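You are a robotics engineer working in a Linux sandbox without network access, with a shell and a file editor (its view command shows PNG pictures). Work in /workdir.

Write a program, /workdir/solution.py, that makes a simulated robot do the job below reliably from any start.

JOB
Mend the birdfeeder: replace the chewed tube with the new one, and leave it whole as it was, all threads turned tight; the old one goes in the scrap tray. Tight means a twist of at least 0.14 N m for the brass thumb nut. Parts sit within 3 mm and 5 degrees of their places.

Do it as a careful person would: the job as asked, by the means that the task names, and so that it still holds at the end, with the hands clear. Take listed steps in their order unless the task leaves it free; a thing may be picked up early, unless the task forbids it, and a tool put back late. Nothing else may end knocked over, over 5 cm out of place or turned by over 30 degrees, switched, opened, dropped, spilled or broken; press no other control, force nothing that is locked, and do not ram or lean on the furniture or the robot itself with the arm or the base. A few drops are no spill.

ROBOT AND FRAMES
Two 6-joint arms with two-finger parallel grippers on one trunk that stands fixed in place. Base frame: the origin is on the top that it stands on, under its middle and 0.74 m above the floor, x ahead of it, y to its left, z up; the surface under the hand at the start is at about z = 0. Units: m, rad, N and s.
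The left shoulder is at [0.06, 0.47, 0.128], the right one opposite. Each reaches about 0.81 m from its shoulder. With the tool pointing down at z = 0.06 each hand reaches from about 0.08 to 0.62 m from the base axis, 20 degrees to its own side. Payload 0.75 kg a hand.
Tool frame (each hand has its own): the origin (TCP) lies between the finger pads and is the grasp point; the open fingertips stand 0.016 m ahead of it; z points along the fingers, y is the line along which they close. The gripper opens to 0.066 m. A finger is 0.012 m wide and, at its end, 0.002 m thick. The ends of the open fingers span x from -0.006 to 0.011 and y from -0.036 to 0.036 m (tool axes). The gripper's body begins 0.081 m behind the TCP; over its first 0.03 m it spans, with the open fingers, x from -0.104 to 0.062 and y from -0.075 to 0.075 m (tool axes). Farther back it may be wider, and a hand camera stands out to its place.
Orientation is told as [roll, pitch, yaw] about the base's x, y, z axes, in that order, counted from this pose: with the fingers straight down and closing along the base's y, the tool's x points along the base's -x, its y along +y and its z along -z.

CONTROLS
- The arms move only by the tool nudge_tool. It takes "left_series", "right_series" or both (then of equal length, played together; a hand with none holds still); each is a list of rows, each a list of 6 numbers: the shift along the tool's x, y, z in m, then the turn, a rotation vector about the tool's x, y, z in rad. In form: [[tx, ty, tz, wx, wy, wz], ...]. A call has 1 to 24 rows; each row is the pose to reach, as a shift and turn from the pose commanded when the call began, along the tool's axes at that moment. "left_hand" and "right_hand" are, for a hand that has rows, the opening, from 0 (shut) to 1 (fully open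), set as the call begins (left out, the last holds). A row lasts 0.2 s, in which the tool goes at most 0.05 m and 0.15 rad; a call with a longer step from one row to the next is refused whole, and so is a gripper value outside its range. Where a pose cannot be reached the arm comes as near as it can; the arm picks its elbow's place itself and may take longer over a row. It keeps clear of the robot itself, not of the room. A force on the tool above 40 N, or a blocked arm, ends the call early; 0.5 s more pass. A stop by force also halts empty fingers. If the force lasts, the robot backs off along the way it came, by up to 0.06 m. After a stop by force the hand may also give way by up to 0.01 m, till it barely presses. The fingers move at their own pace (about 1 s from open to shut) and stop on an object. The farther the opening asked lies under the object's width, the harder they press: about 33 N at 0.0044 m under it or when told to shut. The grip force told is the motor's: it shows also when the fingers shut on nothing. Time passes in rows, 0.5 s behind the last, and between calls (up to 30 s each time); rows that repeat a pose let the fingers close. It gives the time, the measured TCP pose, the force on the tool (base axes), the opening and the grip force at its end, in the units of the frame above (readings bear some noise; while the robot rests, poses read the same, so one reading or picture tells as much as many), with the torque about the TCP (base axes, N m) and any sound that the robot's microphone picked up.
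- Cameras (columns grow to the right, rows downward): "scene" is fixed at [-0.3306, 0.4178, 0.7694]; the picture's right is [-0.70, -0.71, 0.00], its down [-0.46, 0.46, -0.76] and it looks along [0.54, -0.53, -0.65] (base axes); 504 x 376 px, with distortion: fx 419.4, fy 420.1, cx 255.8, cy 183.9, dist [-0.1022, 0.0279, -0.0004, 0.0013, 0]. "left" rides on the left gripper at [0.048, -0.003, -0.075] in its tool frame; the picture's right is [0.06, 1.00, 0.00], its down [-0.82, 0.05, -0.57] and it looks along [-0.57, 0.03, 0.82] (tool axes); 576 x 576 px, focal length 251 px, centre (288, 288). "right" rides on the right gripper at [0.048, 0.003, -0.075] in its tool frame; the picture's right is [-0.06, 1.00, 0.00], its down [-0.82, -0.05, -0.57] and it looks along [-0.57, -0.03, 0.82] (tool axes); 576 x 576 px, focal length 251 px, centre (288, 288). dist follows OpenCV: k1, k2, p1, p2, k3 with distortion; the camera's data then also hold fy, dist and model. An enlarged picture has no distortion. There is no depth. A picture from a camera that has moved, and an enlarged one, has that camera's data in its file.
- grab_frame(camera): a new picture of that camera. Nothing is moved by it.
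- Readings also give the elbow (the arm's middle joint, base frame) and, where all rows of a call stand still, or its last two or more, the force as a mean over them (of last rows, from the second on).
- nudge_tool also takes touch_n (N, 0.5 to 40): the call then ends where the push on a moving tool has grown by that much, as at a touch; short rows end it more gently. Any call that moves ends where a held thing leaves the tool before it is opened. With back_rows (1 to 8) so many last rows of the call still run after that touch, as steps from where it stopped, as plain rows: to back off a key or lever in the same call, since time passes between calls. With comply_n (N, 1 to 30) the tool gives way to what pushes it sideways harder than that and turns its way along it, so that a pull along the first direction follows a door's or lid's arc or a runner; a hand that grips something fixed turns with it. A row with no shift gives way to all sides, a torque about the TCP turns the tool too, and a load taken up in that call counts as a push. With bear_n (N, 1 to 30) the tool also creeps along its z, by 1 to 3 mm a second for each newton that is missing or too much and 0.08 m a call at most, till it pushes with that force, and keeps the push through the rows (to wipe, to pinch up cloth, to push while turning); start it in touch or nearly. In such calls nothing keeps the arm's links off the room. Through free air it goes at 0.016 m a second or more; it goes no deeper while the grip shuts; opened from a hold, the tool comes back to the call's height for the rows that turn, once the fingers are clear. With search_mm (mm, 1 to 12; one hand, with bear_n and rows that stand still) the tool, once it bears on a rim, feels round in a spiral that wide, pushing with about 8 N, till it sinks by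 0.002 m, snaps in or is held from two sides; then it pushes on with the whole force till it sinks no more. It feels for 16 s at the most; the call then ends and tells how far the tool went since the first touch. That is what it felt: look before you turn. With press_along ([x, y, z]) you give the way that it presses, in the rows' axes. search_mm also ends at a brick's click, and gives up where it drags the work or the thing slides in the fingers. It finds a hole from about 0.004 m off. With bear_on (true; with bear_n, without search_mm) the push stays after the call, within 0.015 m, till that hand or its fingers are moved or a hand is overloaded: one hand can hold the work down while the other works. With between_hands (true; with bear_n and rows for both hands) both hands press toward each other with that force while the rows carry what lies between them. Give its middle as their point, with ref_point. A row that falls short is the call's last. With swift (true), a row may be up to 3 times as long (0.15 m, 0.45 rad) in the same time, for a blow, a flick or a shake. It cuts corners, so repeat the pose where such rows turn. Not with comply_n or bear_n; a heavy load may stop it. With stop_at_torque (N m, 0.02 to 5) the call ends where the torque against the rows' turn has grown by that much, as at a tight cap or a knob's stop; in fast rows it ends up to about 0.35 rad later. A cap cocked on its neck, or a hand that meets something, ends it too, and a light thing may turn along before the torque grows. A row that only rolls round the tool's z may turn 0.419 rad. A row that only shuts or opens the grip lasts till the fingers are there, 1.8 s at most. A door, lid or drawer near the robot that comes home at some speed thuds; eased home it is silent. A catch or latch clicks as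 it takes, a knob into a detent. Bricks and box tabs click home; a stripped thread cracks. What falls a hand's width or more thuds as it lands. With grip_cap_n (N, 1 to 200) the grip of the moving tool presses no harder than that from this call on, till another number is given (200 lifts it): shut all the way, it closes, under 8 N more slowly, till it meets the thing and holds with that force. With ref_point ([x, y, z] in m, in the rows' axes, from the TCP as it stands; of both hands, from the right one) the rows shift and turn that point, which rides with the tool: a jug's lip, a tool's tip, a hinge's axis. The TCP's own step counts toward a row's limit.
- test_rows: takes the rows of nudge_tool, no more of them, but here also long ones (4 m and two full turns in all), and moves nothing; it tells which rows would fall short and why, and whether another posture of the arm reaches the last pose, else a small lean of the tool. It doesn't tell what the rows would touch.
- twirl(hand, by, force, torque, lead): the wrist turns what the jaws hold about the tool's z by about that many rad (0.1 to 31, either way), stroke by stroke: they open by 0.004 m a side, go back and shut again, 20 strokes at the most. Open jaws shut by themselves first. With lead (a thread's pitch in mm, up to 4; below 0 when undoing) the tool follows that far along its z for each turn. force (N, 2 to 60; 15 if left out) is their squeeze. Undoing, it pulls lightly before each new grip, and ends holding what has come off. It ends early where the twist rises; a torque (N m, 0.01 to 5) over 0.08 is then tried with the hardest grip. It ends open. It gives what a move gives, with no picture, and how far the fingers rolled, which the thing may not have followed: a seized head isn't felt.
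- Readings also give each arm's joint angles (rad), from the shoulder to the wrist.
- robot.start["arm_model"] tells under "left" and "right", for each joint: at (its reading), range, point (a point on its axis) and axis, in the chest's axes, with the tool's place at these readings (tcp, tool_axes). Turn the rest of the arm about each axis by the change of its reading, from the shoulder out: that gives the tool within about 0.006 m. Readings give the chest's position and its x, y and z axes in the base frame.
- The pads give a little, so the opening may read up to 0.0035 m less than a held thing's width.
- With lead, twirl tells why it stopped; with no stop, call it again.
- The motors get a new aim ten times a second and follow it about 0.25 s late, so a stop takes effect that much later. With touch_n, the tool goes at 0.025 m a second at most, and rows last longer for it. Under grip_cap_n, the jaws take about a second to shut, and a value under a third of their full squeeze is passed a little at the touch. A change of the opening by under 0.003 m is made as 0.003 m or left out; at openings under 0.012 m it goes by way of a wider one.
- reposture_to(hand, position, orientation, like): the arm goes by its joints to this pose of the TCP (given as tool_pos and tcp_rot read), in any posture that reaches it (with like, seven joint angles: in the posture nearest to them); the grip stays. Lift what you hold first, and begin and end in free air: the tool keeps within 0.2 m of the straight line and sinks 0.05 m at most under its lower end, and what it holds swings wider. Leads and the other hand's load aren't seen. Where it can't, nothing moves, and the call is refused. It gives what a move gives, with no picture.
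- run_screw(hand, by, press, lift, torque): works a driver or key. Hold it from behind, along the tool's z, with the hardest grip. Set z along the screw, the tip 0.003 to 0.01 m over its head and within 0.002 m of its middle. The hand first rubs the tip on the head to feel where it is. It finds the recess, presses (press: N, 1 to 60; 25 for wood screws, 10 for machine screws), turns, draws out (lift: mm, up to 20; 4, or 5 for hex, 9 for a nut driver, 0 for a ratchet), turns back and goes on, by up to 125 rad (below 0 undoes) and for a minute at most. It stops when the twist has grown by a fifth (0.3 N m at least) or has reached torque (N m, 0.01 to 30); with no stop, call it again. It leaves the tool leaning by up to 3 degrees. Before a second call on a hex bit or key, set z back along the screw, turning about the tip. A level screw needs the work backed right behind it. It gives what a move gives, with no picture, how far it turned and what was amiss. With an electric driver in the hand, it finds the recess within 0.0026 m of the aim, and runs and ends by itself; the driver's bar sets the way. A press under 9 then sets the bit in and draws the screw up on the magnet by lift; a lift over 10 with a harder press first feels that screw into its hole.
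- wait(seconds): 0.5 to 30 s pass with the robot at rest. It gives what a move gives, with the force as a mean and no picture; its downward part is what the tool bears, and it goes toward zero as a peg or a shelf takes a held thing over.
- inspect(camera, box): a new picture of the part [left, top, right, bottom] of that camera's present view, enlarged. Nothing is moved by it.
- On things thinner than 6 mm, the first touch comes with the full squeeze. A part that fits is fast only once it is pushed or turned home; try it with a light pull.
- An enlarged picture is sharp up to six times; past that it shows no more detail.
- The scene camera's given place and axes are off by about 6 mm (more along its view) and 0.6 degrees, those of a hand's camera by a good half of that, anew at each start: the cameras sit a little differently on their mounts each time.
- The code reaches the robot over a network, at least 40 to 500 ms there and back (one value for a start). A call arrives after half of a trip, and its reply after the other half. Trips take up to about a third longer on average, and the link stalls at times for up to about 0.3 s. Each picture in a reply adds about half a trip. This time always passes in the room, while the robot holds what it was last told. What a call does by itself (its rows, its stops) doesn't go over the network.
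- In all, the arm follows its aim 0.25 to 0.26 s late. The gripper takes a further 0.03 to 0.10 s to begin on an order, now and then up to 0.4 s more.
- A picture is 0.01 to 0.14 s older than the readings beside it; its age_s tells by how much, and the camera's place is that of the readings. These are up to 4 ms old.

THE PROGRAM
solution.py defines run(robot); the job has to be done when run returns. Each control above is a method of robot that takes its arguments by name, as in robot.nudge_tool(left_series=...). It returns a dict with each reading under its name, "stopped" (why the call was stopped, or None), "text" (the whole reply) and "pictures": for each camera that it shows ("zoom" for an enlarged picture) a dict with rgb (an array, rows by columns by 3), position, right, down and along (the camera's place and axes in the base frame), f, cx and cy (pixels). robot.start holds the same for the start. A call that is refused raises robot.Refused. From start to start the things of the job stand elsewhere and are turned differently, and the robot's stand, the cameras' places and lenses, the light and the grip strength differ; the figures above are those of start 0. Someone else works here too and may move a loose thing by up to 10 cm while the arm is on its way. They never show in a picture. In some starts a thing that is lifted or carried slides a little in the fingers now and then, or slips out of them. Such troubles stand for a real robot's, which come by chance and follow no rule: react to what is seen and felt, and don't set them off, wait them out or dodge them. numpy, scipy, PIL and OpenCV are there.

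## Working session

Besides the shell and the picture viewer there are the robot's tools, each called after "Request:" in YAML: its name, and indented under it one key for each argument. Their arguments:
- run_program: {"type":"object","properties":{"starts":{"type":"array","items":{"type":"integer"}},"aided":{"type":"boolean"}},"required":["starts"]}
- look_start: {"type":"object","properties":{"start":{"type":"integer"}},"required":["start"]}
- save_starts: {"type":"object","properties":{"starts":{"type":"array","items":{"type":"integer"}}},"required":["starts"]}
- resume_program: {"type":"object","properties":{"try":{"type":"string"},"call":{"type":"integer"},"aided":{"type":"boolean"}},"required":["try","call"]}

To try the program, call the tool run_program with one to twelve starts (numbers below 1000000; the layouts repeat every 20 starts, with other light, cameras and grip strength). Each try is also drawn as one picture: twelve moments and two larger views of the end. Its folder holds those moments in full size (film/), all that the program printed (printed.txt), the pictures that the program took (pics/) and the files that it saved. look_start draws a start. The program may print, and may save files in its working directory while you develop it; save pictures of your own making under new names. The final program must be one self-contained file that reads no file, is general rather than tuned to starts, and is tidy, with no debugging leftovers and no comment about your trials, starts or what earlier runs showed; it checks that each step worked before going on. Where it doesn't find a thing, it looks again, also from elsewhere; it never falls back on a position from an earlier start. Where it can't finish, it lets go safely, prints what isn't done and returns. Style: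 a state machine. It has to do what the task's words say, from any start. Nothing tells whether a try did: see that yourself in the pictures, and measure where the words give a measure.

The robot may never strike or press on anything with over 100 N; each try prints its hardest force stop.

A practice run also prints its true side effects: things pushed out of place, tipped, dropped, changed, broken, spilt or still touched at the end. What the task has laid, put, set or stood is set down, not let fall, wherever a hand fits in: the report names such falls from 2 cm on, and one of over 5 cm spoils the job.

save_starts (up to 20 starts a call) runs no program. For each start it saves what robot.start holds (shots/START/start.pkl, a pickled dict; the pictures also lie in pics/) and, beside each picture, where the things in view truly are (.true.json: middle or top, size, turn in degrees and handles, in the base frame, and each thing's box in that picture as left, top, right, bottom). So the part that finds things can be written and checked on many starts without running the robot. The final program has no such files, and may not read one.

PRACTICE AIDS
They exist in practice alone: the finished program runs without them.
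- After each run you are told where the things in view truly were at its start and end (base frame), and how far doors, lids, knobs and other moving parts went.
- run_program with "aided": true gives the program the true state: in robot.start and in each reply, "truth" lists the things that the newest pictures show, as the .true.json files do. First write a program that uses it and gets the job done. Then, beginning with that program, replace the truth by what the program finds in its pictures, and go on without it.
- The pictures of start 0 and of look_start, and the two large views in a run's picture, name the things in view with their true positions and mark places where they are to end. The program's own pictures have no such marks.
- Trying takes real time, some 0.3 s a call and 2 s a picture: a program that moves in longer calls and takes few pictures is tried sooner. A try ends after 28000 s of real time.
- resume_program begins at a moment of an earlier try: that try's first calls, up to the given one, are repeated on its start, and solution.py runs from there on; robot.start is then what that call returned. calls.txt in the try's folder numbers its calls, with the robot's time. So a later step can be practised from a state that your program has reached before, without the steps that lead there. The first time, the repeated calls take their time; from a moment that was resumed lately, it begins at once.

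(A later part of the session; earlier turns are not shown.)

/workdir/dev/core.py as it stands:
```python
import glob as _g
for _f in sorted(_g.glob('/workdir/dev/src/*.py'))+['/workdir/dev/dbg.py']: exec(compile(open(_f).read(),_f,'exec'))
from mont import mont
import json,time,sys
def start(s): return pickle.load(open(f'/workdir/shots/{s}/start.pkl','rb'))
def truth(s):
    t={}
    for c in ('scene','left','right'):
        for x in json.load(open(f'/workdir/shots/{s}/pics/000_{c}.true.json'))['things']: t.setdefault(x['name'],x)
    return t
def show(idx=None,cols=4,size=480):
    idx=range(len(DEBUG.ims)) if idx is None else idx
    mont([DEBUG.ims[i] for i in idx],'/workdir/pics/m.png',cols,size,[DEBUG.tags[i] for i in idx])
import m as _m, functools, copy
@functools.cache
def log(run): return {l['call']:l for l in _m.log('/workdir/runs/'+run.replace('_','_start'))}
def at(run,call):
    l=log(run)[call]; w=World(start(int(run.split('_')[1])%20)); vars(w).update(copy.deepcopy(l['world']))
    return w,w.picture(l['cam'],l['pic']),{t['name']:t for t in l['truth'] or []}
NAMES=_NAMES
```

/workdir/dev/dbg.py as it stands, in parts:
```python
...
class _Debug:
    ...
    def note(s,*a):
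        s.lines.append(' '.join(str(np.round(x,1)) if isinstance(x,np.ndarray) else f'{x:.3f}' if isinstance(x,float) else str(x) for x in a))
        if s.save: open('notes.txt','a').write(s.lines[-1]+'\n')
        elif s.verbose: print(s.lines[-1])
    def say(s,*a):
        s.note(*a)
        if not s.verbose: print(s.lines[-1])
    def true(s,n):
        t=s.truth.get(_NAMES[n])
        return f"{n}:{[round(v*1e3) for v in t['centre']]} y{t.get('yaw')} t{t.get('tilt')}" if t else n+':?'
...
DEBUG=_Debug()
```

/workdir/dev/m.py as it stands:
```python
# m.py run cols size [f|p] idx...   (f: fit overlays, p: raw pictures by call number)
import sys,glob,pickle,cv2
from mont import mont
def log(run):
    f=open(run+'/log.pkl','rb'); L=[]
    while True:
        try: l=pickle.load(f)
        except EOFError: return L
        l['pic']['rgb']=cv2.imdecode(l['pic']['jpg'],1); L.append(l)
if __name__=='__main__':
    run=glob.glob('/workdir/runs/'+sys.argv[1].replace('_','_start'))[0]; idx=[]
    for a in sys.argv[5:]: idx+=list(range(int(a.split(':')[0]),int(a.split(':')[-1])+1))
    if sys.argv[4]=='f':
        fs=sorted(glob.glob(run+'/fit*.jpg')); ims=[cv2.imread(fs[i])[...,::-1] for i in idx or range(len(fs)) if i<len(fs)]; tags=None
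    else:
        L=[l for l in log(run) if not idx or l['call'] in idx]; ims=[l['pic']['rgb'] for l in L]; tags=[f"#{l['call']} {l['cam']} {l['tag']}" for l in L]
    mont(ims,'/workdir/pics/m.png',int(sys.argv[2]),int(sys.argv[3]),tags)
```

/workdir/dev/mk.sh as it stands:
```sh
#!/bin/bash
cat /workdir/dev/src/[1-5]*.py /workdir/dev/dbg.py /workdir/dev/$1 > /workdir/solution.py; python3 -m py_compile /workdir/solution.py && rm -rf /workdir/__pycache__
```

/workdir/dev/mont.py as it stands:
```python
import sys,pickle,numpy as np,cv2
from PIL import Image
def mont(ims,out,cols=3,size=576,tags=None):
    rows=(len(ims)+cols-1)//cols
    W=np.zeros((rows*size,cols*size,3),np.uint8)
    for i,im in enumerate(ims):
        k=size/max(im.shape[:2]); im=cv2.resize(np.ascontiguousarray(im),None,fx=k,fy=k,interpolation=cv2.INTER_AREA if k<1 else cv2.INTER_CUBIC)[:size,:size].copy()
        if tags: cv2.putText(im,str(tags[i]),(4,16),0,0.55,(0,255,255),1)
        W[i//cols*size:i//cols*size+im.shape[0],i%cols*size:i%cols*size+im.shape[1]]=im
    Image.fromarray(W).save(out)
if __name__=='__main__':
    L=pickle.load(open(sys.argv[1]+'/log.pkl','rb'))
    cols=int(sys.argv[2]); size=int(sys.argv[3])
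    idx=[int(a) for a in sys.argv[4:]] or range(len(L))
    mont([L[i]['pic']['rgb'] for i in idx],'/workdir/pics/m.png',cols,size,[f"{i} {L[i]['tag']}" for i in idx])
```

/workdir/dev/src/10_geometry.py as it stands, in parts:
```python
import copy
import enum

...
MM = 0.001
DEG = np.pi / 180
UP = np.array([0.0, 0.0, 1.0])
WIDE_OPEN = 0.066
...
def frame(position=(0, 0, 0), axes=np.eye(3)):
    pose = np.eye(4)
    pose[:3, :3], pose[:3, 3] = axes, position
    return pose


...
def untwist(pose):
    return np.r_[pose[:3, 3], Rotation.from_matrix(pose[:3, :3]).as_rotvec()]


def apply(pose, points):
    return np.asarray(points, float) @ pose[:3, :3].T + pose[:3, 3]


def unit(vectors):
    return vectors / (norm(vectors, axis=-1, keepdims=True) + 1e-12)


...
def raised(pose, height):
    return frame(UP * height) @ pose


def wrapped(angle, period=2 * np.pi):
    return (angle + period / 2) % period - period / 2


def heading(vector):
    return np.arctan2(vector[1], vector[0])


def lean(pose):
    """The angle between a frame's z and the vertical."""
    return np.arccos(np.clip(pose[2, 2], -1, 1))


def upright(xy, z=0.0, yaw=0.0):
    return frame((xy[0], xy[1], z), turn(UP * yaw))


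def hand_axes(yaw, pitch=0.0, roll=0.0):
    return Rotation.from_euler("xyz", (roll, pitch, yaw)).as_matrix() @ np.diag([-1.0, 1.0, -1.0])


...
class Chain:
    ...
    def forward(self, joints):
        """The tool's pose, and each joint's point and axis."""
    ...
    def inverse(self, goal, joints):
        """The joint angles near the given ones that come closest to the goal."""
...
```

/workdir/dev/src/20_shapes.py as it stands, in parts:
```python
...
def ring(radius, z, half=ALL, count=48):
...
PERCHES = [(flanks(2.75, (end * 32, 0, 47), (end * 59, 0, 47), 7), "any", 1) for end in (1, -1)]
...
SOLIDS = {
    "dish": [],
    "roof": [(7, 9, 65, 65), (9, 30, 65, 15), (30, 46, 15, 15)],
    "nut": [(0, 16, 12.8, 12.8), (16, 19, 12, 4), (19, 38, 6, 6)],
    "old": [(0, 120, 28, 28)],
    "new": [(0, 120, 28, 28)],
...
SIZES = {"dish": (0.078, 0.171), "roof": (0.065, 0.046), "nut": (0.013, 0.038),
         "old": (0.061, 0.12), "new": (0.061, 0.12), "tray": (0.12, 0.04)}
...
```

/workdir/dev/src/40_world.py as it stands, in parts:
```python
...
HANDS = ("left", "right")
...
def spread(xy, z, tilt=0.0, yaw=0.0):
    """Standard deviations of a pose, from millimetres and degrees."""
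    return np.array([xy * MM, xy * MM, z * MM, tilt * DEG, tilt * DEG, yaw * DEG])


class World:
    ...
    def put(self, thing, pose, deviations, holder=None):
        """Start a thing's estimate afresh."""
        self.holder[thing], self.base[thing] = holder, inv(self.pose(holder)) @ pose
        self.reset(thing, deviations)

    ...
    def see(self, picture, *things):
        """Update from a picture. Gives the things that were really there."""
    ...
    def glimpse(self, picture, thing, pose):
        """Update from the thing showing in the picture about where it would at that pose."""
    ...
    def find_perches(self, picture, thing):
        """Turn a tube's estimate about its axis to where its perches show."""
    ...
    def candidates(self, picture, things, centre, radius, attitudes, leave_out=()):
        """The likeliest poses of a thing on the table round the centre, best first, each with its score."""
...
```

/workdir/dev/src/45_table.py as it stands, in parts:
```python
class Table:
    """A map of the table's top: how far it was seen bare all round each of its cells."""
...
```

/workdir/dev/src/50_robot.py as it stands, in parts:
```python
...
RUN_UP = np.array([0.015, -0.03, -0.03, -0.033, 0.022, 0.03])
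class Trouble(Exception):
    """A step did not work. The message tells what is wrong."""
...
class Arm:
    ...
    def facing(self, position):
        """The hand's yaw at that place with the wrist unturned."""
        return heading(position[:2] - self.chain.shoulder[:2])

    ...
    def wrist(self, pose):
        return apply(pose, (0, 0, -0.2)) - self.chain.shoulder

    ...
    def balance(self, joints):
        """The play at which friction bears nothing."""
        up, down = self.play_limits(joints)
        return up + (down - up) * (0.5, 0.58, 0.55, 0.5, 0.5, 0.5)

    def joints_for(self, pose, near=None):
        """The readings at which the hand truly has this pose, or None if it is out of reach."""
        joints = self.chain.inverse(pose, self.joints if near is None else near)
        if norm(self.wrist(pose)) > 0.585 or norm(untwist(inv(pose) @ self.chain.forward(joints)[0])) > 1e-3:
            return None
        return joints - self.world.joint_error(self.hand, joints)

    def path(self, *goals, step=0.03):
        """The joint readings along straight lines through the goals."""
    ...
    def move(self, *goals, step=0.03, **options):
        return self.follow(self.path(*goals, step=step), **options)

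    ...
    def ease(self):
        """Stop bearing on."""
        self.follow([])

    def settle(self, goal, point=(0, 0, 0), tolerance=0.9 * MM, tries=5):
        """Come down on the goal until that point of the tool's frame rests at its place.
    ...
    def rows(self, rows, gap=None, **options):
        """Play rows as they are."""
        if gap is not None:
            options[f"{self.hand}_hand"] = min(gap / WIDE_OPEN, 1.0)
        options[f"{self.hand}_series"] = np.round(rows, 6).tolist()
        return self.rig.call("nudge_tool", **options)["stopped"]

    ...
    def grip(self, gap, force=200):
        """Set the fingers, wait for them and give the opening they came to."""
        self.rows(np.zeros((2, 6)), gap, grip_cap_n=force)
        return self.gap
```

View /workdir/pics/m.png

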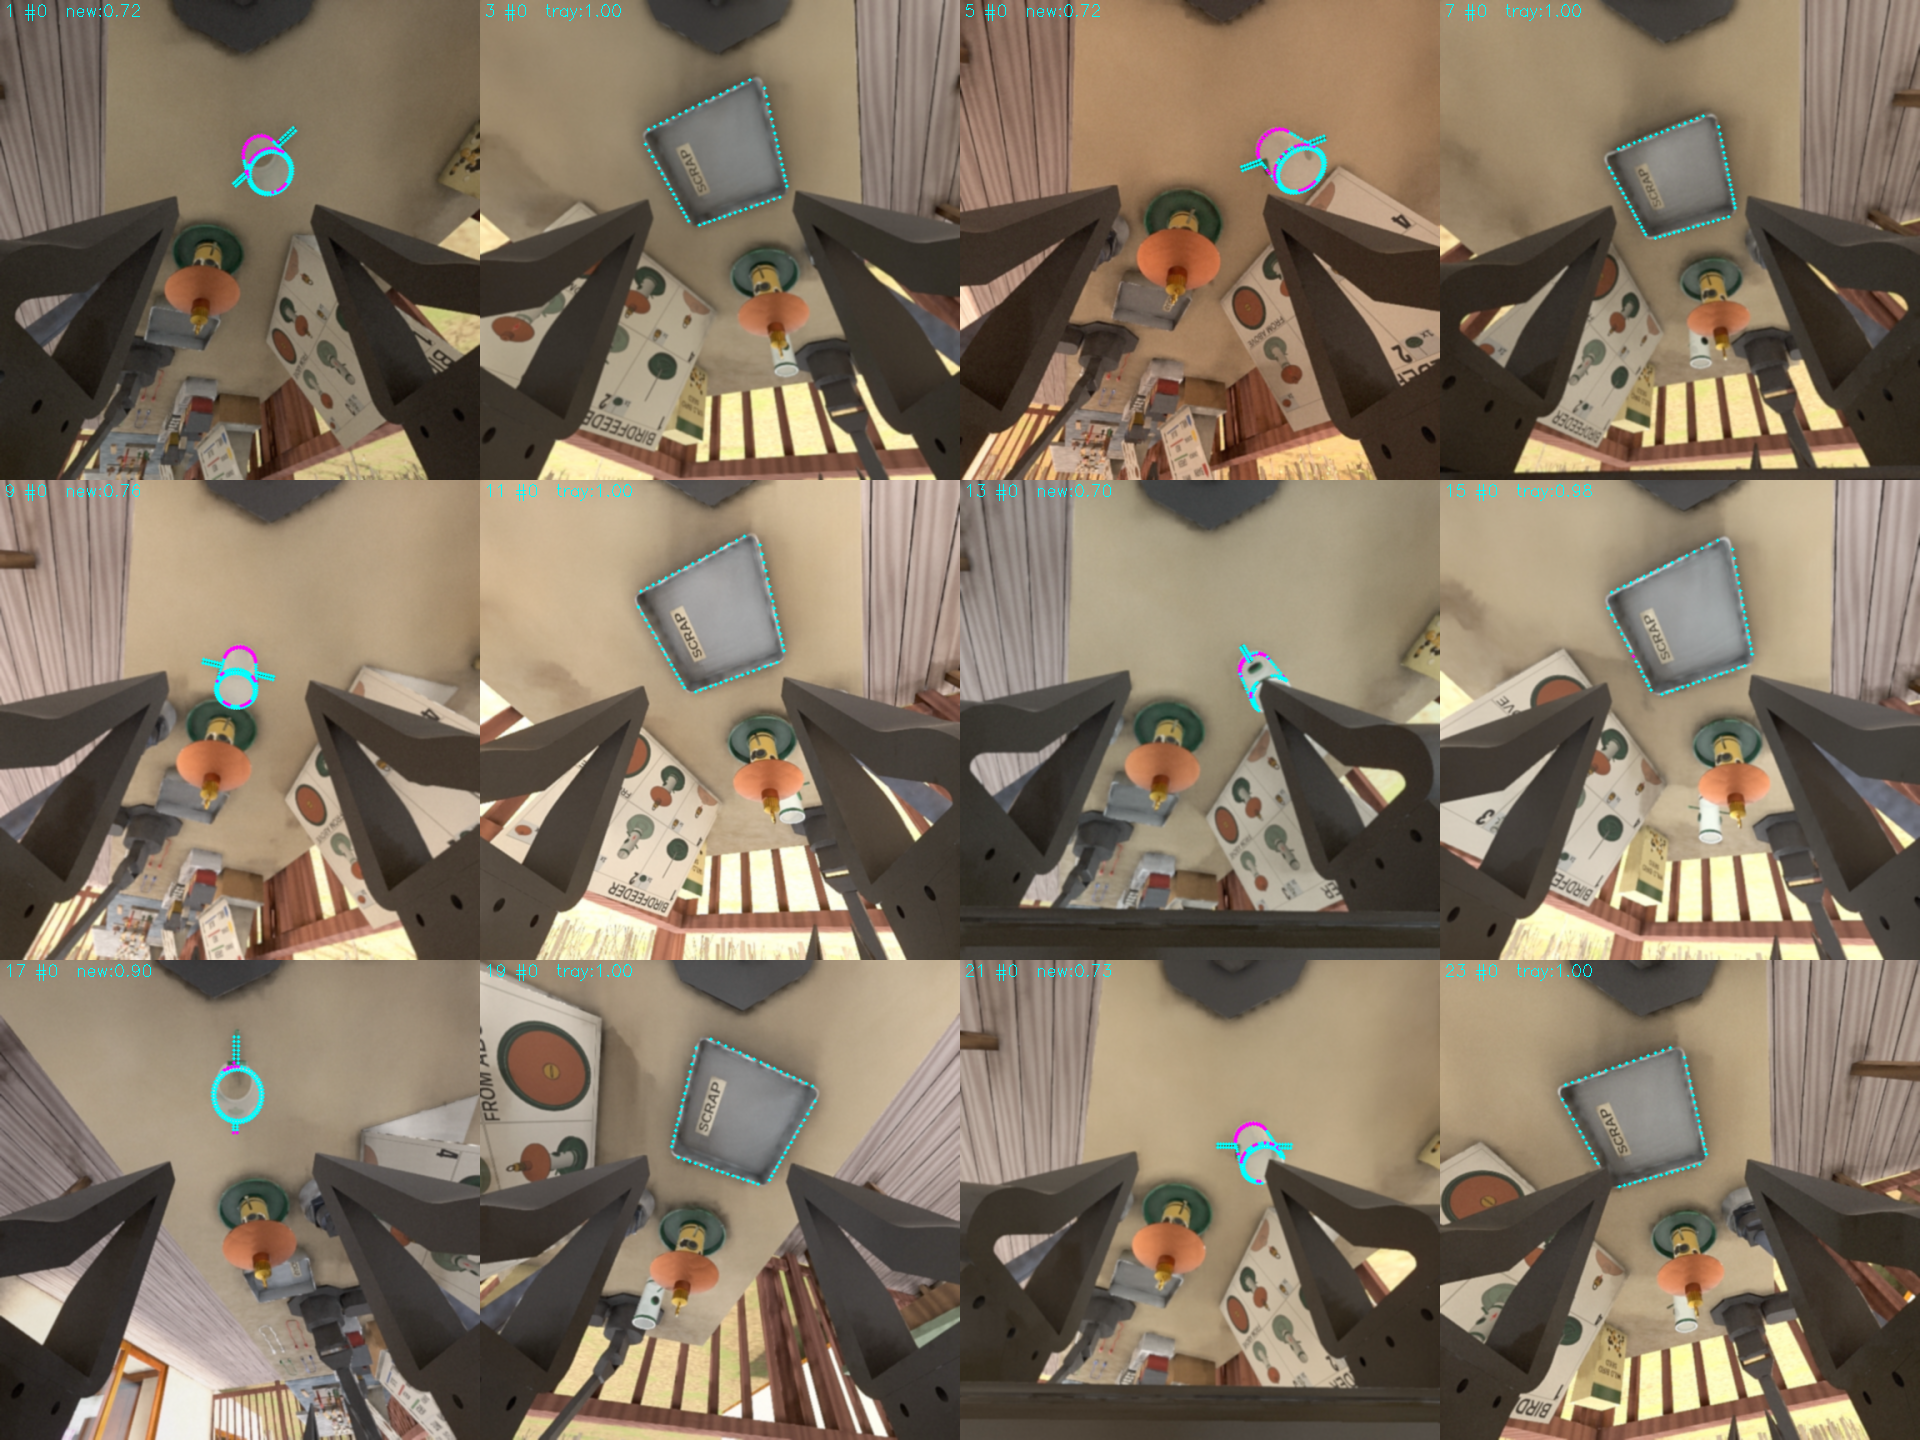

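```bash
cd /workdir/dev; cat > ed.py <<'E'
def sub(f,a,b,n=1):
    import glob
    f=glob.glob(f'/workdir/dev/src/{f}*')[0] if f[0].isdigit() else f
    s=open(f).read(); assert a in s,(f,a); open(f,'w').write(s.replace(a,b,n))
E
python3 - <<'E'
from ed import sub
sub('20','NEAR, FAR, ALL = 1, -1, 0\n','''# The parts of a ring, by the cosine between its outward direction and the way to the eye.
ALL, NEAR, FAR, FACING = (-1, 1), (0, 1), (-1, 0), (0.15, 1)
''')
sub('20','def ring(radius, z, half=ALL','def ring(radius, z, part=ALL')
sub('20','''        near = np.sign(((eye - points) * out).sum(1))
        keep = half * near >= 0
        return points[keep], tangents[keep], (out - near[:, None] * UP)[keep]''','''        cos = (unit(eye - points) * out).sum(1)
        keep = (cos >= part[0]) & (cos <= part[1])
        return points[keep], tangents[keep], (out - np.sign(cos)[:, None] * UP)[keep]''')
sub('20','''(ring(28, 112, NEAR), band_channel, sign), (ring(28, 22, NEAR, 32), band_channel, -sign),
            (ring(28, 14, NEAR, 32), band_channel, sign)]''','''(ring(28, 112, FACING), band_channel, sign), (ring(28, 22, FACING, 32), band_channel, -sign),
            (ring(28, 14, FACING, 32), band_channel, sign)]''')
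sub('40','def see(self, picture, *things):','def see(self, picture, things, least=0.45):')
sub('40','shares[worst] >= 0.45','shares[worst] >= least')
sub('40','''    def loosen(''','''    def held_by(self, holder):
        return [thing for thing in self.holder if self.holder[thing] == holder]

    def loosen(''')
sub('50','''class Rig:''','''class Missing(Trouble):
    """A thing is not where it was."""

    def __init__(self, thing):
        super().__init__(f"the {NAMES[thing]} is not where it was")
        self.thing = thing


class Rig:''')
sub('50','RUN_UP = np','REACH = 0.585\nRUN_UP = np')
sub('50','> 0.585 or','> REACH or')
sub('50','''    def follow(self''','''    def travel(self, goal, height, **options):
        """Rise to that height, cross over with the wrist turning the way it can, and sink to the goal."""
        first, last = (raised(pose, max(height - pose[2, 3], 0)) for pose in (self.pose, goal))
        plain = self.chain.rest * (1, 1, 1, 0, 1, 0)
        plain[0] += self.chain.axes[0, 2] * (self.facing(goal[:3, 3]) - self.facing(self.chain.tool[:3, 3]))
        halfway = self.chain.forward((self.joints + self.chain.inverse(last, plain)) / 2)[0]
        halfway[:3, 3] = (first[:3, 3] + last[:3, 3]) / 2
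        self.move(first, halfway, last, goal, **options)

    def follow(self''')
sub('50','''        stopped = None
        while len(aims) > 1 and not stopped:
            count = len(aims) - 1 if len(aims) <= 25 else min(24, len(aims) - 9)
            stopped = self.rows([untwist(inv(aims[0]) @ aim) for aim in aims[1:count + 1]], gap, **options)
            aims = aims[count:]
        self.strain = np.zeros(6)
        if bear and not stopped:
            self.strain[:5] = (self.joints - marks[-1] - self.balance(self.joints))[:5]
        return stopped
''','''        self.strain = np.zeros(6)
        while len(aims) > 1:
            count = len(aims) - 1 if len(aims) <= 25 else min(24, len(aims) - 9)
            stopped = self.rows([untwist(inv(aims[0]) @ aim) for aim in aims[1:count + 1]], gap, **options)
            if stopped:
                raise Trouble(f"the {self.hand} hand was stopped: {stopped}")
            aims = aims[count:]
        if bear:
            self.strain[:5] = (self.joints - marks[-1] - self.balance(self.joints))[:5]
        elif abs(self.joints - reached).max() > 0.12:
            raise Trouble(f"the {self.hand} hand fell short of its goal")
''')
sub('50','''        return self.follow(self.path(*goals, step=step), **options)''','''        self.follow(self.path(*goals, step=step), **options)''')
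sub('50','''        for _ in range(tries):
            joints = self.path(goal)[-1]
            self.follow([joints + share * RUN_UP for share in np.linspace(1, 0, 8)])
            miss = apply(self.pose, point) - apply(goal, point)
            DEBUG.note("   miss", miss * 1e3)
            if norm(miss * (1, 1, 0.5)) < tolerance:
                break
            tolerance *= 1.15
''','''        for attempt in range(tries):
            miss = apply(self.pose, point) - apply(goal, point)
            DEBUG.note("   miss", miss * 1e3)
            if norm(miss * (1, 1, 0.6)) < tolerance * 1.12 ** attempt and norm(untwist(inv(goal) @ self.pose)) < 0.04:
                return attempt > 0
            joints = self.path(goal)[-1]
            self.follow([joints + share * RUN_UP for share in np.linspace(1, 0, 8)])
        return True
''')
sub('50','''Joints that hardly turn stick and jump, so every joint is given a run-up.
''','''Joints that hardly turn stick and jump, so every joint is given a run-up. Tells whether it moved.
''')
sub('50','def settle(self, goal, point=(0, 0, 0), tolerance=0.9 * MM, tries=5):','def settle(self, goal, tolerance, point=(0, 0, 0), tries=5):')
sub('20','''# The parts of a ring''','''NAMES = {"dish": "feeder", "roof": "roof", "nut": "thumb nut", "old": "chewed tube", "new": "new tube",
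         "tray": "scrap tray"}
TUBES = ("old", "new")

# The parts of a ring''')
E
cat > src/55_scout.py <<'E'


# ---------------------------------------------------------------- finding things

CAMERAS = HANDS + ("scene",)
CRUISE = 0.24

# Where the left hand goes to look round. The right hand mirrors it.
LOOKOUTS = np.array([[0.12, 0.27, 0.3], [0.27, 0.42, 0.31], [0.25, 0.2, 0.31]])


class Scout:
    """Takes the pictures that keep the world up to date."""

    def __init__(self, rig):
        self.rig, self.world = rig, rig.world

    def look(self, camera, things, least=0.45):
        """Enlarge the first of the things and fit them all. Gives those that were seen."""
        return self.world.see(self.close_up(camera, things[0]), things, least)

    def close_up(self, camera, thing):
        radius, height = SIZES[thing]
        middle = apply(self.world.pose(thing), UP * height / 2)
        return self.rig.picture(camera, middle, np.hypot(radius, height / 2) + 0.02)

    def go_to(self, lookout):
        for arm in self.rig.arms.values():
            arm.travel(arm.over(lookout * (1, np.sign(arm.chain.shoulder[1]), 1)), lookout[2])

    def sightings(self, pictures, thing, centre=(0.2, 0), radius=0.65):
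        """Where the thing may be in these pictures, likeliest first: (score, pose, picture)."""
        attitudes = [upright((0, 0), yaw=yaw * DEG) for yaw in (range(-40, 50, 10) if thing == "tray" else [0])]
        things = [thing] + self.world.held_by(thing)
        found = [(score, pose, picture) for picture in pictures for score, pose in
                 self.world.candidates(picture, things, np.array(centre), radius, attitudes, PERCHES)]
        return sorted(found, key=lambda sighting: -sighting[0])

    def confirm(self, thing, pose, picture):
        """Take a close look at a sighting."""
        world = self.world
        before = world.x.copy(), world.cov.copy()
        world.put(thing, pose, spread(40, 0.2 if thing == "dish" else 1, 0, 6 * (thing == "tray")))
        world.glimpse(picture, thing, pose)
        picture = self.close_up(picture.camera, thing)
        if thing not in world.see(picture, [thing] + world.held_by(thing), least=0.55):
            world.x, world.cov = before
            return False
        if thing in TUBES:
            world.find_perches(picture, thing)
        return True

    def find(self, thing):
        """Search the whole table, from where the hands are and then from the lookouts."""
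        for lookout in (None, *LOOKOUTS):
            if lookout is not None:
                self.go_to(lookout)
            for score, pose, picture in self.sightings([self.rig.picture(camera) for camera in CAMERAS], thing)[:3]:
                DEBUG.note("   sighting", thing, picture.camera, float(score), pose[:3, 3] * 1e3)
                if score > LEAST_SCORE[thing] and self.confirm(thing, pose, picture):
                    return
        raise Trouble(f"the {NAMES[thing]} cannot be found")


LEAST_SCORE = {"dish": 0.5, "roof": 0.45, "nut": 0.33, "old": 0.33, "new": 0.33, "tray": 0.62}
E
cat > src/57_plan.py <<'E'


# ---------------------------------------------------------------- choosing grasps and places

Part = collections.namedtuple("Part", "seat entry width opening pinch height tolerance")

# For each part: the height of its seat in the dish, the height at which it meets what guides it there,
# its width and the fingers' opening, the point of the tool that goes to that height on its axis,
# and how exactly it has to be met.
PARTS = {
    "nut": Part(0.165, 0.171, 0.024, 0.040, (0, 0, 0.011), 0.0115, 0.0008),
    "roof": Part(0.119, 0.171, 0.028, 0.048, (0.0025, 0, 0.01), 0.04, 0.0012),
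    "old": Part(0.006, 0.018, 0.054, WIDE_OPEN, (0.0025, 0, 0.002), 0.103, 0.002),
    "new": Part(0.006, 0.018, 0.054, WIDE_OPEN, (0.0025, 0, 0.002), 0.103, 0.0012),
}
OVER_THE_ROD = 0.186
HAND_BODY = np.array([[-0.11, -0.075, -0.2], [0.065, 0.075, -0.072]])
YAWS = [upright((0, 0), yaw=yaw * DEG) for yaw in range(0, 360, 15)]


def rings(radius, heights):
    """Points on a cylinder."""
    return np.array([spin[:3, 0] * radius + UP * z for spin in YAWS for z in heights])


class Planner:
    """Chooses grasps and parking places that leave the hand room."""

    def __init__(self, world, table):
        self.world, self.table = world, table

    def obstacles(self, carried):
        """Points of the robot's trunk and shoulders, the rod and the other things."""
        points = [rings(0.04, np.arange(0, 0.5, 0.05)), apply(self.world.pose("dish"), rings(0, (0.06, 0.12, 0.171)))]
        points += [rings(0.07, (-0.1, -0.03, 0.04)) + chain.shoulder for chain in self.world.chains.values()]
        points += [apply(self.world.pose(thing), rings(radius, np.linspace(low, high, 3)) * MM)
                   for thing in self.world.holder if thing != carried for low, high, _, radius in SOLIDS[thing]]
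        return np.concatenate(points)

    def efforts(self, arm, thing, poses, lift, roll=0.0):
        """How awkward it is for the hand to take each of the poses and to rise from it."""
        obstacles = self.obstacles(thing)
        near = norm(self.table.cells[:, :2] - poses[0][:2, 3], axis=1) < 0.2
        clutter = self.table.cells[near & (self.table.room == 0)] + UP * 0.14
        corners = np.stack(np.meshgrid(*HAND_BODY.T), -1).reshape(-1, 3)
        efforts = []
        for pose in poses:
            def distances(points):
                local = apply(inv(pose), points)
                return np.maximum(HAND_BODY[0] - local, local - HAND_BODY[1]).max(1)
            room = min(distances(obstacles).min(), apply(pose, corners)[:, 2].min())
            stretch = max(norm(arm.wrist(raised(pose, height))) for height in (0, lift))
            spin = untwist(inv(arm.over(pose[:3, 3], roll)) @ pose)[3:]
            slant = np.arccos(np.clip(-pose[2, 2], -1, 1))
            efforts.append(np.inf if room < 0 or stretch > REACH - 0.006 else
                           norm(spin) + 4 * slant + 200 * max(0.025 - room, 0) + 0.02 * (distances(clutter) < 0).sum())
        return np.array(efforts)

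    def grasp(self, arm, thing, goals, tilts):
        """The easiest pose of the hand on the thing with which it can also be brought to one of the goals."""
        part, pose = PARTS[thing], self.world.pose(thing)
        grasps = [frame(UP * part.height) @ spin @ frame(axes=hand_axes(0, -tilt * DEG)) @ inv(frame(part.pinch))
                  for tilt in tilts for spin in YAWS]
        taking = self.efforts(arm, thing, [pose @ grasp for grasp in grasps], OVER_THE_ROD - pose[2, 3])
        best, choice = np.inf, None
        for i in np.argsort(taking):
            if taking[i] < best:
                effort = taking[i] + self.placing(arm, thing, grasps[i], goals)[0]
                if effort < best:
                    best, choice = effort, grasps[i]
        if choice is None:
            raise Trouble(f"there is no way to carry the {NAMES[thing]}")
        return choice

    def placing(self, arm, thing, grasp, goals, roll=0.0):
        """The easiest of the goals for a thing held so, with its effort."""
        efforts = self.efforts(arm, thing, [goal @ grasp for goal in goals], OVER_THE_ROD - goals[0][2, 3], roll)
        return efforts.min(), goals[efforts.argmin()]

    def parking(self, arm, thing):
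        """A bare place within the arm's easy reach. The nut leaves one for the roof."""
        cells, margin = self.table.cells, np.minimum(self.table.room - 0.07, 0.05)
        for other in self.world.held_by(None):
            if other != thing:
                apart = norm(cells[:, :2] - self.world.pose(other)[:2, 3], axis=1)
                margin = np.minimum(margin, apart - SIZES[other][0] - 0.08)
        stretch = norm(cells[:, :2] - arm.chain.shoulder[:2], axis=1)
        usable = (abs(stretch - 0.31) < 0.11) & (cells[:, 0] > 0.12) & (abs(cells[:, 1]) < 0.57) & (margin > -0.03)
        if not usable.any():
            raise Trouble(f"there is no room for the {NAMES[thing]}")
        cells, margin = cells[usable], (margin - 0.01 * abs(cells[:, 1]))[usable]
        if thing == "nut":
            margin = np.minimum(margin, np.minimum(margin, norm(cells[:, None] - cells, axis=2) - 0.1).max(1))
        return cells[margin.argmax()]
E
cat > src/59_job.py <<'E'


# ---------------------------------------------------------------- the job

State = enum.Enum("State", "SURVEY CALIBRATE CHOOSE SEARCH REACH GRASP UNSCREW LIFT CARRY LOWER RELEASE "
                           "SCREW_ON TIGHTEN INSPECT RECOVER GIVE_UP WITHDRAW END")

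THREAD_LENGTH = 0.004
MOST_TROUBLES = 12


class Job:
    """The state machine. Each state is a method that checks its own work and gives the next state.

    The work is a series of errands, in each of which one arm brings one part to the table, the tray or the dish.
    """

    def __init__(self, robot):
        self.rig = Rig(robot)
        self.world, self.scout = self.rig.world, Scout(self.rig)
        self.planner = self.fitter = self.scrapper = None
        self.arm = self.thing = self.target = self.goal = self.hold = None
        self.perch_yaw, self.tight, self.lost, self.troubles = 0.0, False, None, 0

    def run(self):
        state = State.SURVEY
        while state is not State.END:
            DEBUG.state(self, state)
            try:
                state = getattr(self, state.name.lower())()
            except (Trouble, self.rig.robot.Refused) as trouble:
                print(f"{state.name}: {trouble}")
                DEBUG.note("TROUBLE", trouble)
                state = self.after_trouble(state, trouble)
        print("Not done: " + "; ".join(self.undone()) if self.undone() else "The feeder is mended.")

    def after_trouble(self, state, trouble):
        self.troubles += 1
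        self.lost = getattr(trouble, "thing", self.lost)
        if state in (State.GIVE_UP, State.WITHDRAW):
            return State(state.value + 1)
        if state is State.SEARCH or self.troubles > MOST_TROUBLES:
            return State.GIVE_UP
        return State.SURVEY if state in (State.SURVEY, State.CALIBRATE) else State.RECOVER

    def undone(self):
        places = {"old": "tray", "new": "dish", "roof": "dish", "nut": "dish"}
        return [f"the {NAMES[thing]} is not in its place" for thing, place in places.items()
                if self.world.holder.get(thing) != place] + ["the thumb nut is not tightened"] * (not self.tight)

    # -- what the states share

    def feeder(self):
        return ["dish"] + self.world.held_by("dish")

    def seat_error(self, thing):
        """How far a part is off the rod's axis, how far above its seat, and how much it leans."""
        pose = inv(self.world.pose("dish")) @ self.world.pose(thing)
        return norm(pose[:2, 3]), pose[2, 3] - PARTS[thing].seat, lean(pose)

    def stand_by(self, arm, distance=0.22, height=0.19, tilt=0.5):
        """Bring a hand to where it sees the feeder from its own side."""
        dish = self.world.pose("dish")[:3, 3]
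        goal = arm.over(dish + distance * unit((arm.chain.shoulder - dish) * (1, 1, 0)) + UP * height, tilt=tilt)
        if norm(goal - arm.pose) > 0.05 or norm((goal - arm.pose)[:3, 3]) > 0.015:
            arm.travel(goal, CRUISE, gap=WIDE_OPEN)

    def mid_roll(self):
        """The fitter's roll over the feeder about which half turns keep the hand off the trunk."""
        dish = self.world.pose("dish")[:3, 3]
        return np.clip(wrapped(self.fitter.facing(dish) - heading(dish)), -1.1, 1.1)

    def watch(self):
        """Look at the errand's part, at the feeder with both hands. Either may have shifted since the last look."""
        world, thing = self.world, self.thing
        at_feeder = self.seat_error(thing)[0] < 0.05
        others = [other for other in self.feeder() if other != thing and at_feeder]
        hands = sorted(HANDS, key=lambda hand: hand != self.arm.hand)[:1 + at_feeder]
        for slack in (1, 4):
            if at_feeder:
                world.loosen("dish", slack * spread(2, 0))
            world.loosen(thing, slack * {None: spread(2, 0), "dish": spread(0.2, 0.4, 0.2), "tray": spread(2, 0)}
                         .get(world.holder[thing], spread(1, 1, 1.5, thing in TUBES)))
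            seen = {name for hand in hands for name in self.scout.look(hand, [thing] + others)}
            if thing in seen and (len(seen) > 1 or not at_feeder):
                return
        raise Missing("dish" if thing in seen or (at_feeder and not seen) else thing)

    def goals(self):
        """The poses at which the errand's part may end."""
        if self.target is None:
            return [frame(self.planner.parking(self.arm, self.thing)) @ spin for spin in YAWS]
        height = PARTS[self.thing].seat if self.target == "dish" else 0.004
        place = apply(self.world.pose(self.target), UP * height)
        if self.thing == "new":
            return [upright(place, place[2], self.perch_yaw + half_turn) for half_turn in (0, np.pi)]
        return [frame(place) @ spin for spin in YAWS]

    def hand_goal(self, height):
        """The hand's pose that holds the part so far above its goal."""
        grasp = inv(self.world.pose(self.thing)) @ self.arm.pose
        return raised(self.world.pose(self.target) @ self.goal @ grasp, height)

    def close_fingers(self):
        width = self.arm.grip(0)
        if abs(width - PARTS[self.thing].width) > (0.0022 if self.thing == "nut" else 0.004):
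            raise Trouble(f"the fingers closed to {width / MM:.1f} mm instead of on the {NAMES[self.thing]}")

    def press(self, depth):
        self.arm.move(raised(self.arm.pose, -depth), step=0.004, bear=True)

    def grip_nut(self, way):
        """Take the nut on the rod afresh, with room in the wrist for half a turn that way."""
        arm, part, roll = self.arm, PARTS["nut"], self.mid_roll() - way * np.pi / 2
        arm.grip(part.opening)
        if self.world.holder["nut"] != "dish":
            self.hand_over("dish")
        arm.roll(roll + arm.joints[5])
        self.watch()
        arm.settle(arm.over(apply(self.world.pose("nut"), UP * (part.height + part.pinch[2])), roll), 0.0013)
        self.close_fingers()

    def hand_over(self, holder):
        """Count the errand's part as standing on that holder from now on."""
        pose = self.world.pose(self.thing)
        level = upright(pose[:2, 3], pose[2, 3] if holder else 0, heading(pose[:, 0]))
        self.world.put(self.thing, level, spread(1.5, 1, holder == "dish", 3 * (self.thing in TUBES)), holder)

    # -- the states

    def survey(self):
        """Find the feeder, the tray and the new tube, and map the bare table."""
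        world, pictures = self.world, []
        world.put("dish", np.eye(4), spread(0, 0))
        for thing, deviations in (("old", spread(1, 0.2)), ("roof", spread(0.5, 0.3, 0.1)),
                                  ("nut", spread(0.3, 0.3, 0.1))):
            world.put(thing, frame(UP * PARTS[thing].seat), deviations, "dish")
        self.scout.go_to(LOOKOUTS[1])
        for hand, arm in self.rig.arms.items():
            world.see(self.rig.picture(hand, arm.pose[:3, 3], 0.05), [hand])
        pictures += [self.rig.picture(camera) for camera in CAMERAS]
        self.scout.go_to(LOOKOUTS[0])
        self.scout.find("dish")
        for camera in CAMERAS:
            pictures.append(self.rig.picture(camera))
            for score, pose, picture in self.scout.sightings(pictures[-1:], "dish", world.pose("dish")[:2, 3], 0.12)[:1]:
                if score > LEAST_SCORE["dish"]:
                    world.glimpse(picture, "dish", pose)
                    self.scout.look(camera, self.feeder())
        self.scout.find("tray")
        self.scout.find("new")
        self.scrapper, self.fitter = sorted(
            self.rig.arms.values(), key=lambda arm: norm(arm.chain.shoulder - world.pose("tray")[:3, 3]))
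        self.planner = Planner(world, Table(world, pictures))
        return State.CALIBRATE

    def calibrate(self):
        """See the feeder from several poses of both hands, which tells where the hands truly are."""
        seen = []
        for arm in (self.scrapper, self.fitter):
            for view in ((0.12, 0.25, 0.0), (0.22, 0.19, 0.5)):
                self.stand_by(arm, *view)
                seen += self.scout.look(arm.hand, self.feeder())
        for swing in (1.4, 0, -1.4):
            goal = self.fitter.over(apply(self.world.pose("dish"), UP * CRUISE), self.mid_roll() - swing)
            self.fitter.travel(goal, CRUISE)
            seen += self.scout.look(self.fitter.hand, ["roof", "nut", "dish"])
        if seen.count("nut") < 5:
            raise Missing("dish")
        return State.CHOOSE

    def choose(self):
        """Choose the next errand from where the parts are."""
        on_dish = self.world.held_by("dish")
        if self.world.holder["old"] != "tray":
            errands = [(thing, None) for thing in ("nut", "roof") if thing in on_dish] + [("old", "tray")]
        else:
            errands = [(thing, "dish") for thing in ("new", "roof", "nut") if thing not in on_dish]
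        if not errands:
            return State.INSPECT
        self.thing, self.target = errands[0]
        self.arm = self.scrapper if self.thing == "old" else self.fitter
        return State.REACH

    def search(self):
        self.scout.find(self.lost)
        self.lost = None
        return State.CARRY if self.world.held_by(self.arm.hand) else State.CHOOSE

    def reach(self):
        """Bring the open hand over the part and see that it is still there."""
        world, arm, thing = self.world, self.arm, self.thing
        self.stand_by(self.fitter if arm is self.scrapper else self.scrapper)
        if thing == "nut" and world.holder["nut"] == "dish":
            arm.travel(arm.over(apply(world.pose("nut"), UP * 0.06), self.mid_roll() + np.pi / 2), CRUISE)
            return State.SCREW_ON if self.target == "dish" else State.UNSCREW
        self.hold = self.planner.grasp(arm, thing, self.goals(), (0,) if thing == "nut" else (0, 10, 20, 30, 40))
        arm.travel(raised(world.pose(thing) @ self.hold, 0.09), CRUISE, gap=WIDE_OPEN)
        self.watch()
        if thing in TUBES:
            world.find_perches(self.scout.close_up(arm.hand, thing), thing)
        arm.move(raised(world.pose(thing) @ self.hold, 0.04), gap=PARTS[thing].opening)
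        self.watch()
        return State.GRASP

    def grasp(self):
        world, arm, thing = self.world, self.arm, self.thing
        arm.settle(raised(world.pose(thing) @ self.hold, 0.036), 0.002)
        arm.move(world.pose(thing) @ self.hold, step=0.006)
        self.watch()
        arm.settle(world.pose(thing) @ self.hold, 0.0025 if thing in TUBES else 0.0012)
        if thing == "old" and world.holder[thing] == "dish":
            self.perch_yaw = heading(world.pose(thing)[:, 0])
        self.close_fingers()
        return State.LIFT

    def unscrew(self):
        """Undo the nut by half turns, bearing on it so that the feeder stays put, till it has stopped rising."""
        spare = 3
        for _ in range(24):
            self.grip_nut(-1)
            risen = self.seat_error("nut")[1]
            DEBUG.note("   risen", risen * 1e3, DEBUG.true("nut"), DEBUG.true("dish"))
            slow = 0.5 * (risen < 0.0007)
            self.press(0.009 if slow else 0.003)
            if slow:
                self.arm.roll(-slow, 0.1)
            self.arm.roll(slow - np.pi)
            self.arm.ease()
            spare -= risen > THREAD_LENGTH - 0.0008
            if not spare:
                return State.LIFT
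        raise Trouble("the thumb nut does not come undone")

    def lift(self):
        """Draw the part straight up and see that it came."""
        world, arm, thing = self.world, self.arm, self.thing
        world.put(thing, world.pose(thing), spread(1.5, 1, 2, 2 * (thing in TUBES)), arm.hand)
        arm.move(raised(arm.pose, OVER_THE_ROD - world.pose(thing)[2, 3]), step=0.012)
        self.watch()
        return State.CARRY

    def carry(self):
        """Bring the part over its goal."""
        world, arm, thing = self.world, self.arm, self.thing
        roll = self.mid_roll() - 1 if (thing, self.target) == ("nut", "dish") else 0
        effort, goal = self.planner.placing(arm, thing, inv(world.pose(thing)) @ arm.pose, self.goals(), roll)
        self.goal = inv(world.pose(self.target)) @ goal
        over = self.hand_goal(OVER_THE_ROD - goal[2, 3])
        arm.travel(over, over[2, 3])
        self.watch()
        return State.LOWER

    def lower(self):
        """Line the part up, set it down and see that it went all the way."""
        world, arm, thing, part = self.world, self.arm, self.thing, PARTS[self.thing]
        if self.target != "dish":
            arm.move(self.hand_goal(0.02))
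            self.watch()
            arm.move(self.hand_goal(-0.004), step=0.004, bear=True)
            return State.RELEASE
        hover = part.entry - part.seat + 0.004
        if thing == "new":
            arm.move(self.hand_goal(hover + 0.015), step=0.02)
            self.watch()
        for _ in range(3):
            if not arm.settle(self.hand_goal(hover), part.tolerance, (inv(arm.pose) @ world.pose(thing))[:3, 3]):
                break
            self.watch()
        rest = THREAD_LENGTH * (thing == "nut")
        arm.move(self.hand_goal(rest - 0.003), step=0.002 if thing == "nut" else 0.004, bear=True)
        self.watch()
        aside, above, _ = self.seat_error(thing)
        DEBUG.say("   seat", aside * 1e3, above * 1e3, _ / DEG, DEBUG.true(thing))
        if aside > 0.0028 or above > rest + (0.001 if thing == "nut" else 0.002):
            raise Trouble(f"the {NAMES[thing]} did not go into its place")
        if thing != "nut":
            return State.RELEASE
        grasp = inv(world.pose("nut")) @ arm.pose
        arm.move(*(raised(world.pose("nut"), -0.003) @ inv(spin) @ grasp for spin in YAWS[:9]), bear=True)
        arm.ease()
        return State.SCREW_ON

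    def release(self):
        """Let go, rise and see that the part stands."""
        self.arm.ease()
        self.arm.grip(PARTS[self.thing].opening)
        self.hand_over(self.target)
        self.arm.move(raised(self.arm.pose, 0.05), step=0.012)
        self.watch()
        return State.CHOOSE

    def screw_on(self):
        """Run the nut down by half turns till it meets the roof."""
        for stroke in range(16):
            self.grip_nut(1)
            above = self.seat_error("nut")[1]
            DEBUG.note("   above", above * 1e3, DEBUG.true("nut"), DEBUG.true("dish"))
            if stroke > 4 and above > THREAD_LENGTH - 0.001:
                break
            self.press(0.003 if above > 0.0012 else 0.007)
            met = self.arm.roll(np.pi, 0.25, stop_at_torque=0.08)
            self.arm.ease()
            if met and above < 0.0012:
                return State.TIGHTEN
        raise Trouble("the thumb nut does not run down its thread")

    def tighten(self):
        """Turn the nut on in small steps till the twist is well above what counts as tight."""
        self.grip_nut(1)
        self.press(0.01)
        twists = []
        while len(twists) < 30 and not self.tight:
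            self.arm.roll(0.06)
            twists.append(self.rig.readings[f"{self.arm.hand}_ft_torque"][2])
            self.tight = len(twists) > 1 and min(twists[-2:]) > 0.27
        DEBUG.say("   twists", twists)
        self.arm.ease()
        self.arm.grip(PARTS["nut"].opening)
        self.arm.move(raised(self.arm.pose, 0.05), step=0.012)
        return State.INSPECT

    def inspect(self):
        """See from both sides that the feeder is whole."""
        for arm in self.rig.arms.values():
            self.stand_by(arm)
        self.world.loosen("dish", spread(2, 0))
        for thing in self.world.held_by("dish"):
            self.world.loosen(thing, spread(0.5, 0.5, 0.5))
        for hand in HANDS:
            self.scout.look(hand, self.feeder())
        DEBUG.say("   final", *(np.array(self.seat_error(t)) * (1e3, 1e3, 1 / DEG) for t in ("new", "roof", "nut")))
        return State.WITHDRAW

    def recover(self):
        """Back off from a step that went wrong, and take the errand up again."""
        world, arm = self.world, self.arm
        if world.held_by(arm.hand) and self.lost != self.thing and arm.gap > PARTS[self.thing].width / 2:
            arm.move(raised(arm.pose, max(OVER_THE_ROD - world.pose(self.thing)[2, 3], 0)), step=0.012)
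            return State.SEARCH if self.lost else State.CARRY
        if world.held_by(arm.hand):
            self.lost = self.thing
            self.hand_over(None)
        arm.grip(max(arm.gap, PARTS[self.thing].opening))
        arm.move(raised(arm.pose, max(CRUISE - arm.pose[2, 3], 0)))
        return State.SEARCH if self.lost else State.CHOOSE

    def give_up(self):
        return State.WITHDRAW

    def withdraw(self):
        self.scout.go_to(LOOKOUTS[1])
        return State.END


def run(robot):
    DEBUG.begin(robot)
    Job(robot).run()
E
python3 - <<'E'
from ed import sub
sub('10','import copy\n','import collections\nimport copy\n')
sub('dbg.py','''    def true(s,n):''','''    def begin(s,robot):
        s.save=True
        for t in robot.start.get('truth') or []: s.truth[t['name']]=t
    def state(s,job,state):
        s.tag=f'{state.name} {job.thing}'; w=job.world; e=''
        if job.thing:
            P=w.pose(job.thing); e=f"est {np.round(apply(P,UP*SIZES[job.thing][1]/2)*1e3,1)} y{heading(P[:,0])/DEG:.0f} t{lean(P)/DEG:.1f} dish {np.round(w.pose('dish')[:2,3]*1e3,1)} {s.true(job.thing)} {s.true('dish')}"
        s.note('==',s.tag,f'>{job.target} c{s.calls} t{s.t:.0f}',e)
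        pickle.dump(dict(call=s.calls,state=state.name,world={k:v for k,v in vars(w).items() if k!='chains'},room=job.planner and job.planner.table.room.astype(np.float16),
            job={k:(v.hand if isinstance(v,Arm) else v) for k,v in vars(job).items() if k not in('rig','world','scout','planner')}),open('states.pkl','ab'))
    def true(s,n):''')
E
echo > e0.py; ./mk.sh e0.py; python3 - <<'E'
import sys; sys.path.insert(0,'/workdir/dev')
from core import *
class R:
    start=start(0)
rig=Rig(R())
for h,a in rig.arms.items():
    print(h,a.chain.axes[0],a.chain.limits.T, a.joints_for(a.over(np.array([.15,.03*np.sign(a.chain.shoulder[1]),.19]),.5)))
    j=a.joints_for(a.over(np.array([.3,.45*np.sign(a.chain.shoulder[1]),.03]))); print(untwist(inv(a.chain.forward(j)[0])@a.chain.forward(j+RUN_UP)[0])*1e3)
    j=a.joints_for(a.over(np.array([.15,.03*np.sign(a.chain.shoulder[1]),.19]))); print(untwist(inv(a.chain.forward(j)[0])@a.chain.forward(j+RUN_UP)[0])*1e3)
    j=a.joints_for(a.over(np.array([.15,-.03*np.sign(a.chain.shoulder[1]),.11]),0,.5)); print((a.chain.forward(j+RUN_UP)[0]-a.chain.forward(j)[0])[:3,3]*1e3)
    j=a.joints_for(a.over(np.array([.11,.31*np.sign(a.chain.shoulder[1]),.105]))); print(untwist(inv(a.chain.forward(j)[0])@a.chain.forward(j+RUN_UP)[0])*1e3,j)
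E
```

```text
left [ 0.  0. -1.] [[-3.0543 -1.8151  0.0349 -3.0543 -1.8326 -3.0543]
 [ 3.0543  1.2217  3.1067  3.0543  2.1991  3.0543]] [ 1.3692  0.3138  1.2746 -0.0004  1.5538 -0.5006]
[-10.3286   1.1722 -14.2596 -24.3011 -38.555    6.3856]
[  0.6649  -0.1362 -22.5981 -32.1553 -38.7325 -15.7669]
[-2.5678 -5.3814 24.5614]
[ -5.1744   3.6086 -13.7196 -30.4142 -38.6927  -4.3923] [ 1.2679 -0.5713  2.5102 -0.      1.2034 -0.0007]
right [0. 0. 1.] [[-3.0543 -1.8151  0.0349 -3.0543 -1.8326 -3.0543]
 [ 3.0543  1.2217  3.1067  3.0543  2.1991  3.0543]] [1.369  0.3134 1.2749 0.0003 1.5538 0.4991]
[-10.3253  -1.1788 -14.2695  24.3201 -38.5534  -6.3642]
[  0.6675   0.133  -22.6036  32.1555 -38.7308  15.7716]
[-2.5648  5.38   24.5674]
[ -5.1671  -3.614  -13.7278  30.4252 -38.6904   4.4208] [ 1.268  -0.572   2.51   -0.0001  1.2043 -0.0008]
```

```bash
cd /workdir/dev; python3 - <<'E'
from ed import sub
sub('50','RUN_UP = np.array([0.015, -0.03, -0.03, -0.033, 0.022, 0.03])\n','')
sub('50','''            self.follow([joints + share * RUN_UP for share in np.linspace(1, 0, 8)])''','''            self.follow(list(np.linspace(self.run_up(joints), joints, 8)))''')
sub('50','''    def settle(''','''    def run_up(self, joints):
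        """Readings that differ from these in every joint and have the hand straight above."""
        pose, points, axes = self.chain.forward(joints)
        sideways = np.cross(axes, pose[:3, 3] - points)[:, :2].T
        change = np.array([0, -0.03, -0.03, -0.033, 0, 0.03])
        change[[0, 4]] = np.clip(np.linalg.lstsq(sideways[:, [0, 4]], -sideways @ change, rcond=None)[0], -0.09, 0.09)
        return joints + change

    def settle(''')
sub('50','''    def facing(''','''    @property
    def rolled(self):
        return self.joints[5] * np.sign(self.chain.axes[5] @ self.chain.tool[:3, 2])

    def facing(''')
sub('59','arm.roll(roll + arm.joints[5])','arm.roll(roll - arm.rolled)')
E
./mk.sh e0.py; python3 - <<'E'
from core import *
class R:
    start=start(0)
rig=Rig(R()); a=rig.arms['left']
for p in ([.3,.45,.03],[.15,.03,.19],[.15,.03,.13],[.15,.03,.23],[.15,.08,.2],[.11,.31,.105],[.2,.2,.14]):
    j=a.joints_for(a.over(np.array(p))); print(a.run_up(j)-j)
E
```

```text
[ 0.0201 -0.03   -0.03   -0.033   0.0753  0.03  ]
[ 0.0147 -0.03   -0.03   -0.033   0.0215  0.03  ]
[ 0.0144 -0.03   -0.03   -0.033   0.039   0.03  ]
[ 0.0146 -0.03   -0.03   -0.033   0.0093  0.03  ]
[ 0.0164 -0.03   -0.03   -0.033   0.0218  0.03  ]
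[ 0.0367 -0.03   -0.03   -0.033   0.0497  0.03  ]
[ 0.0206 -0.03   -0.03   -0.033   0.0423  0.03  ]
```

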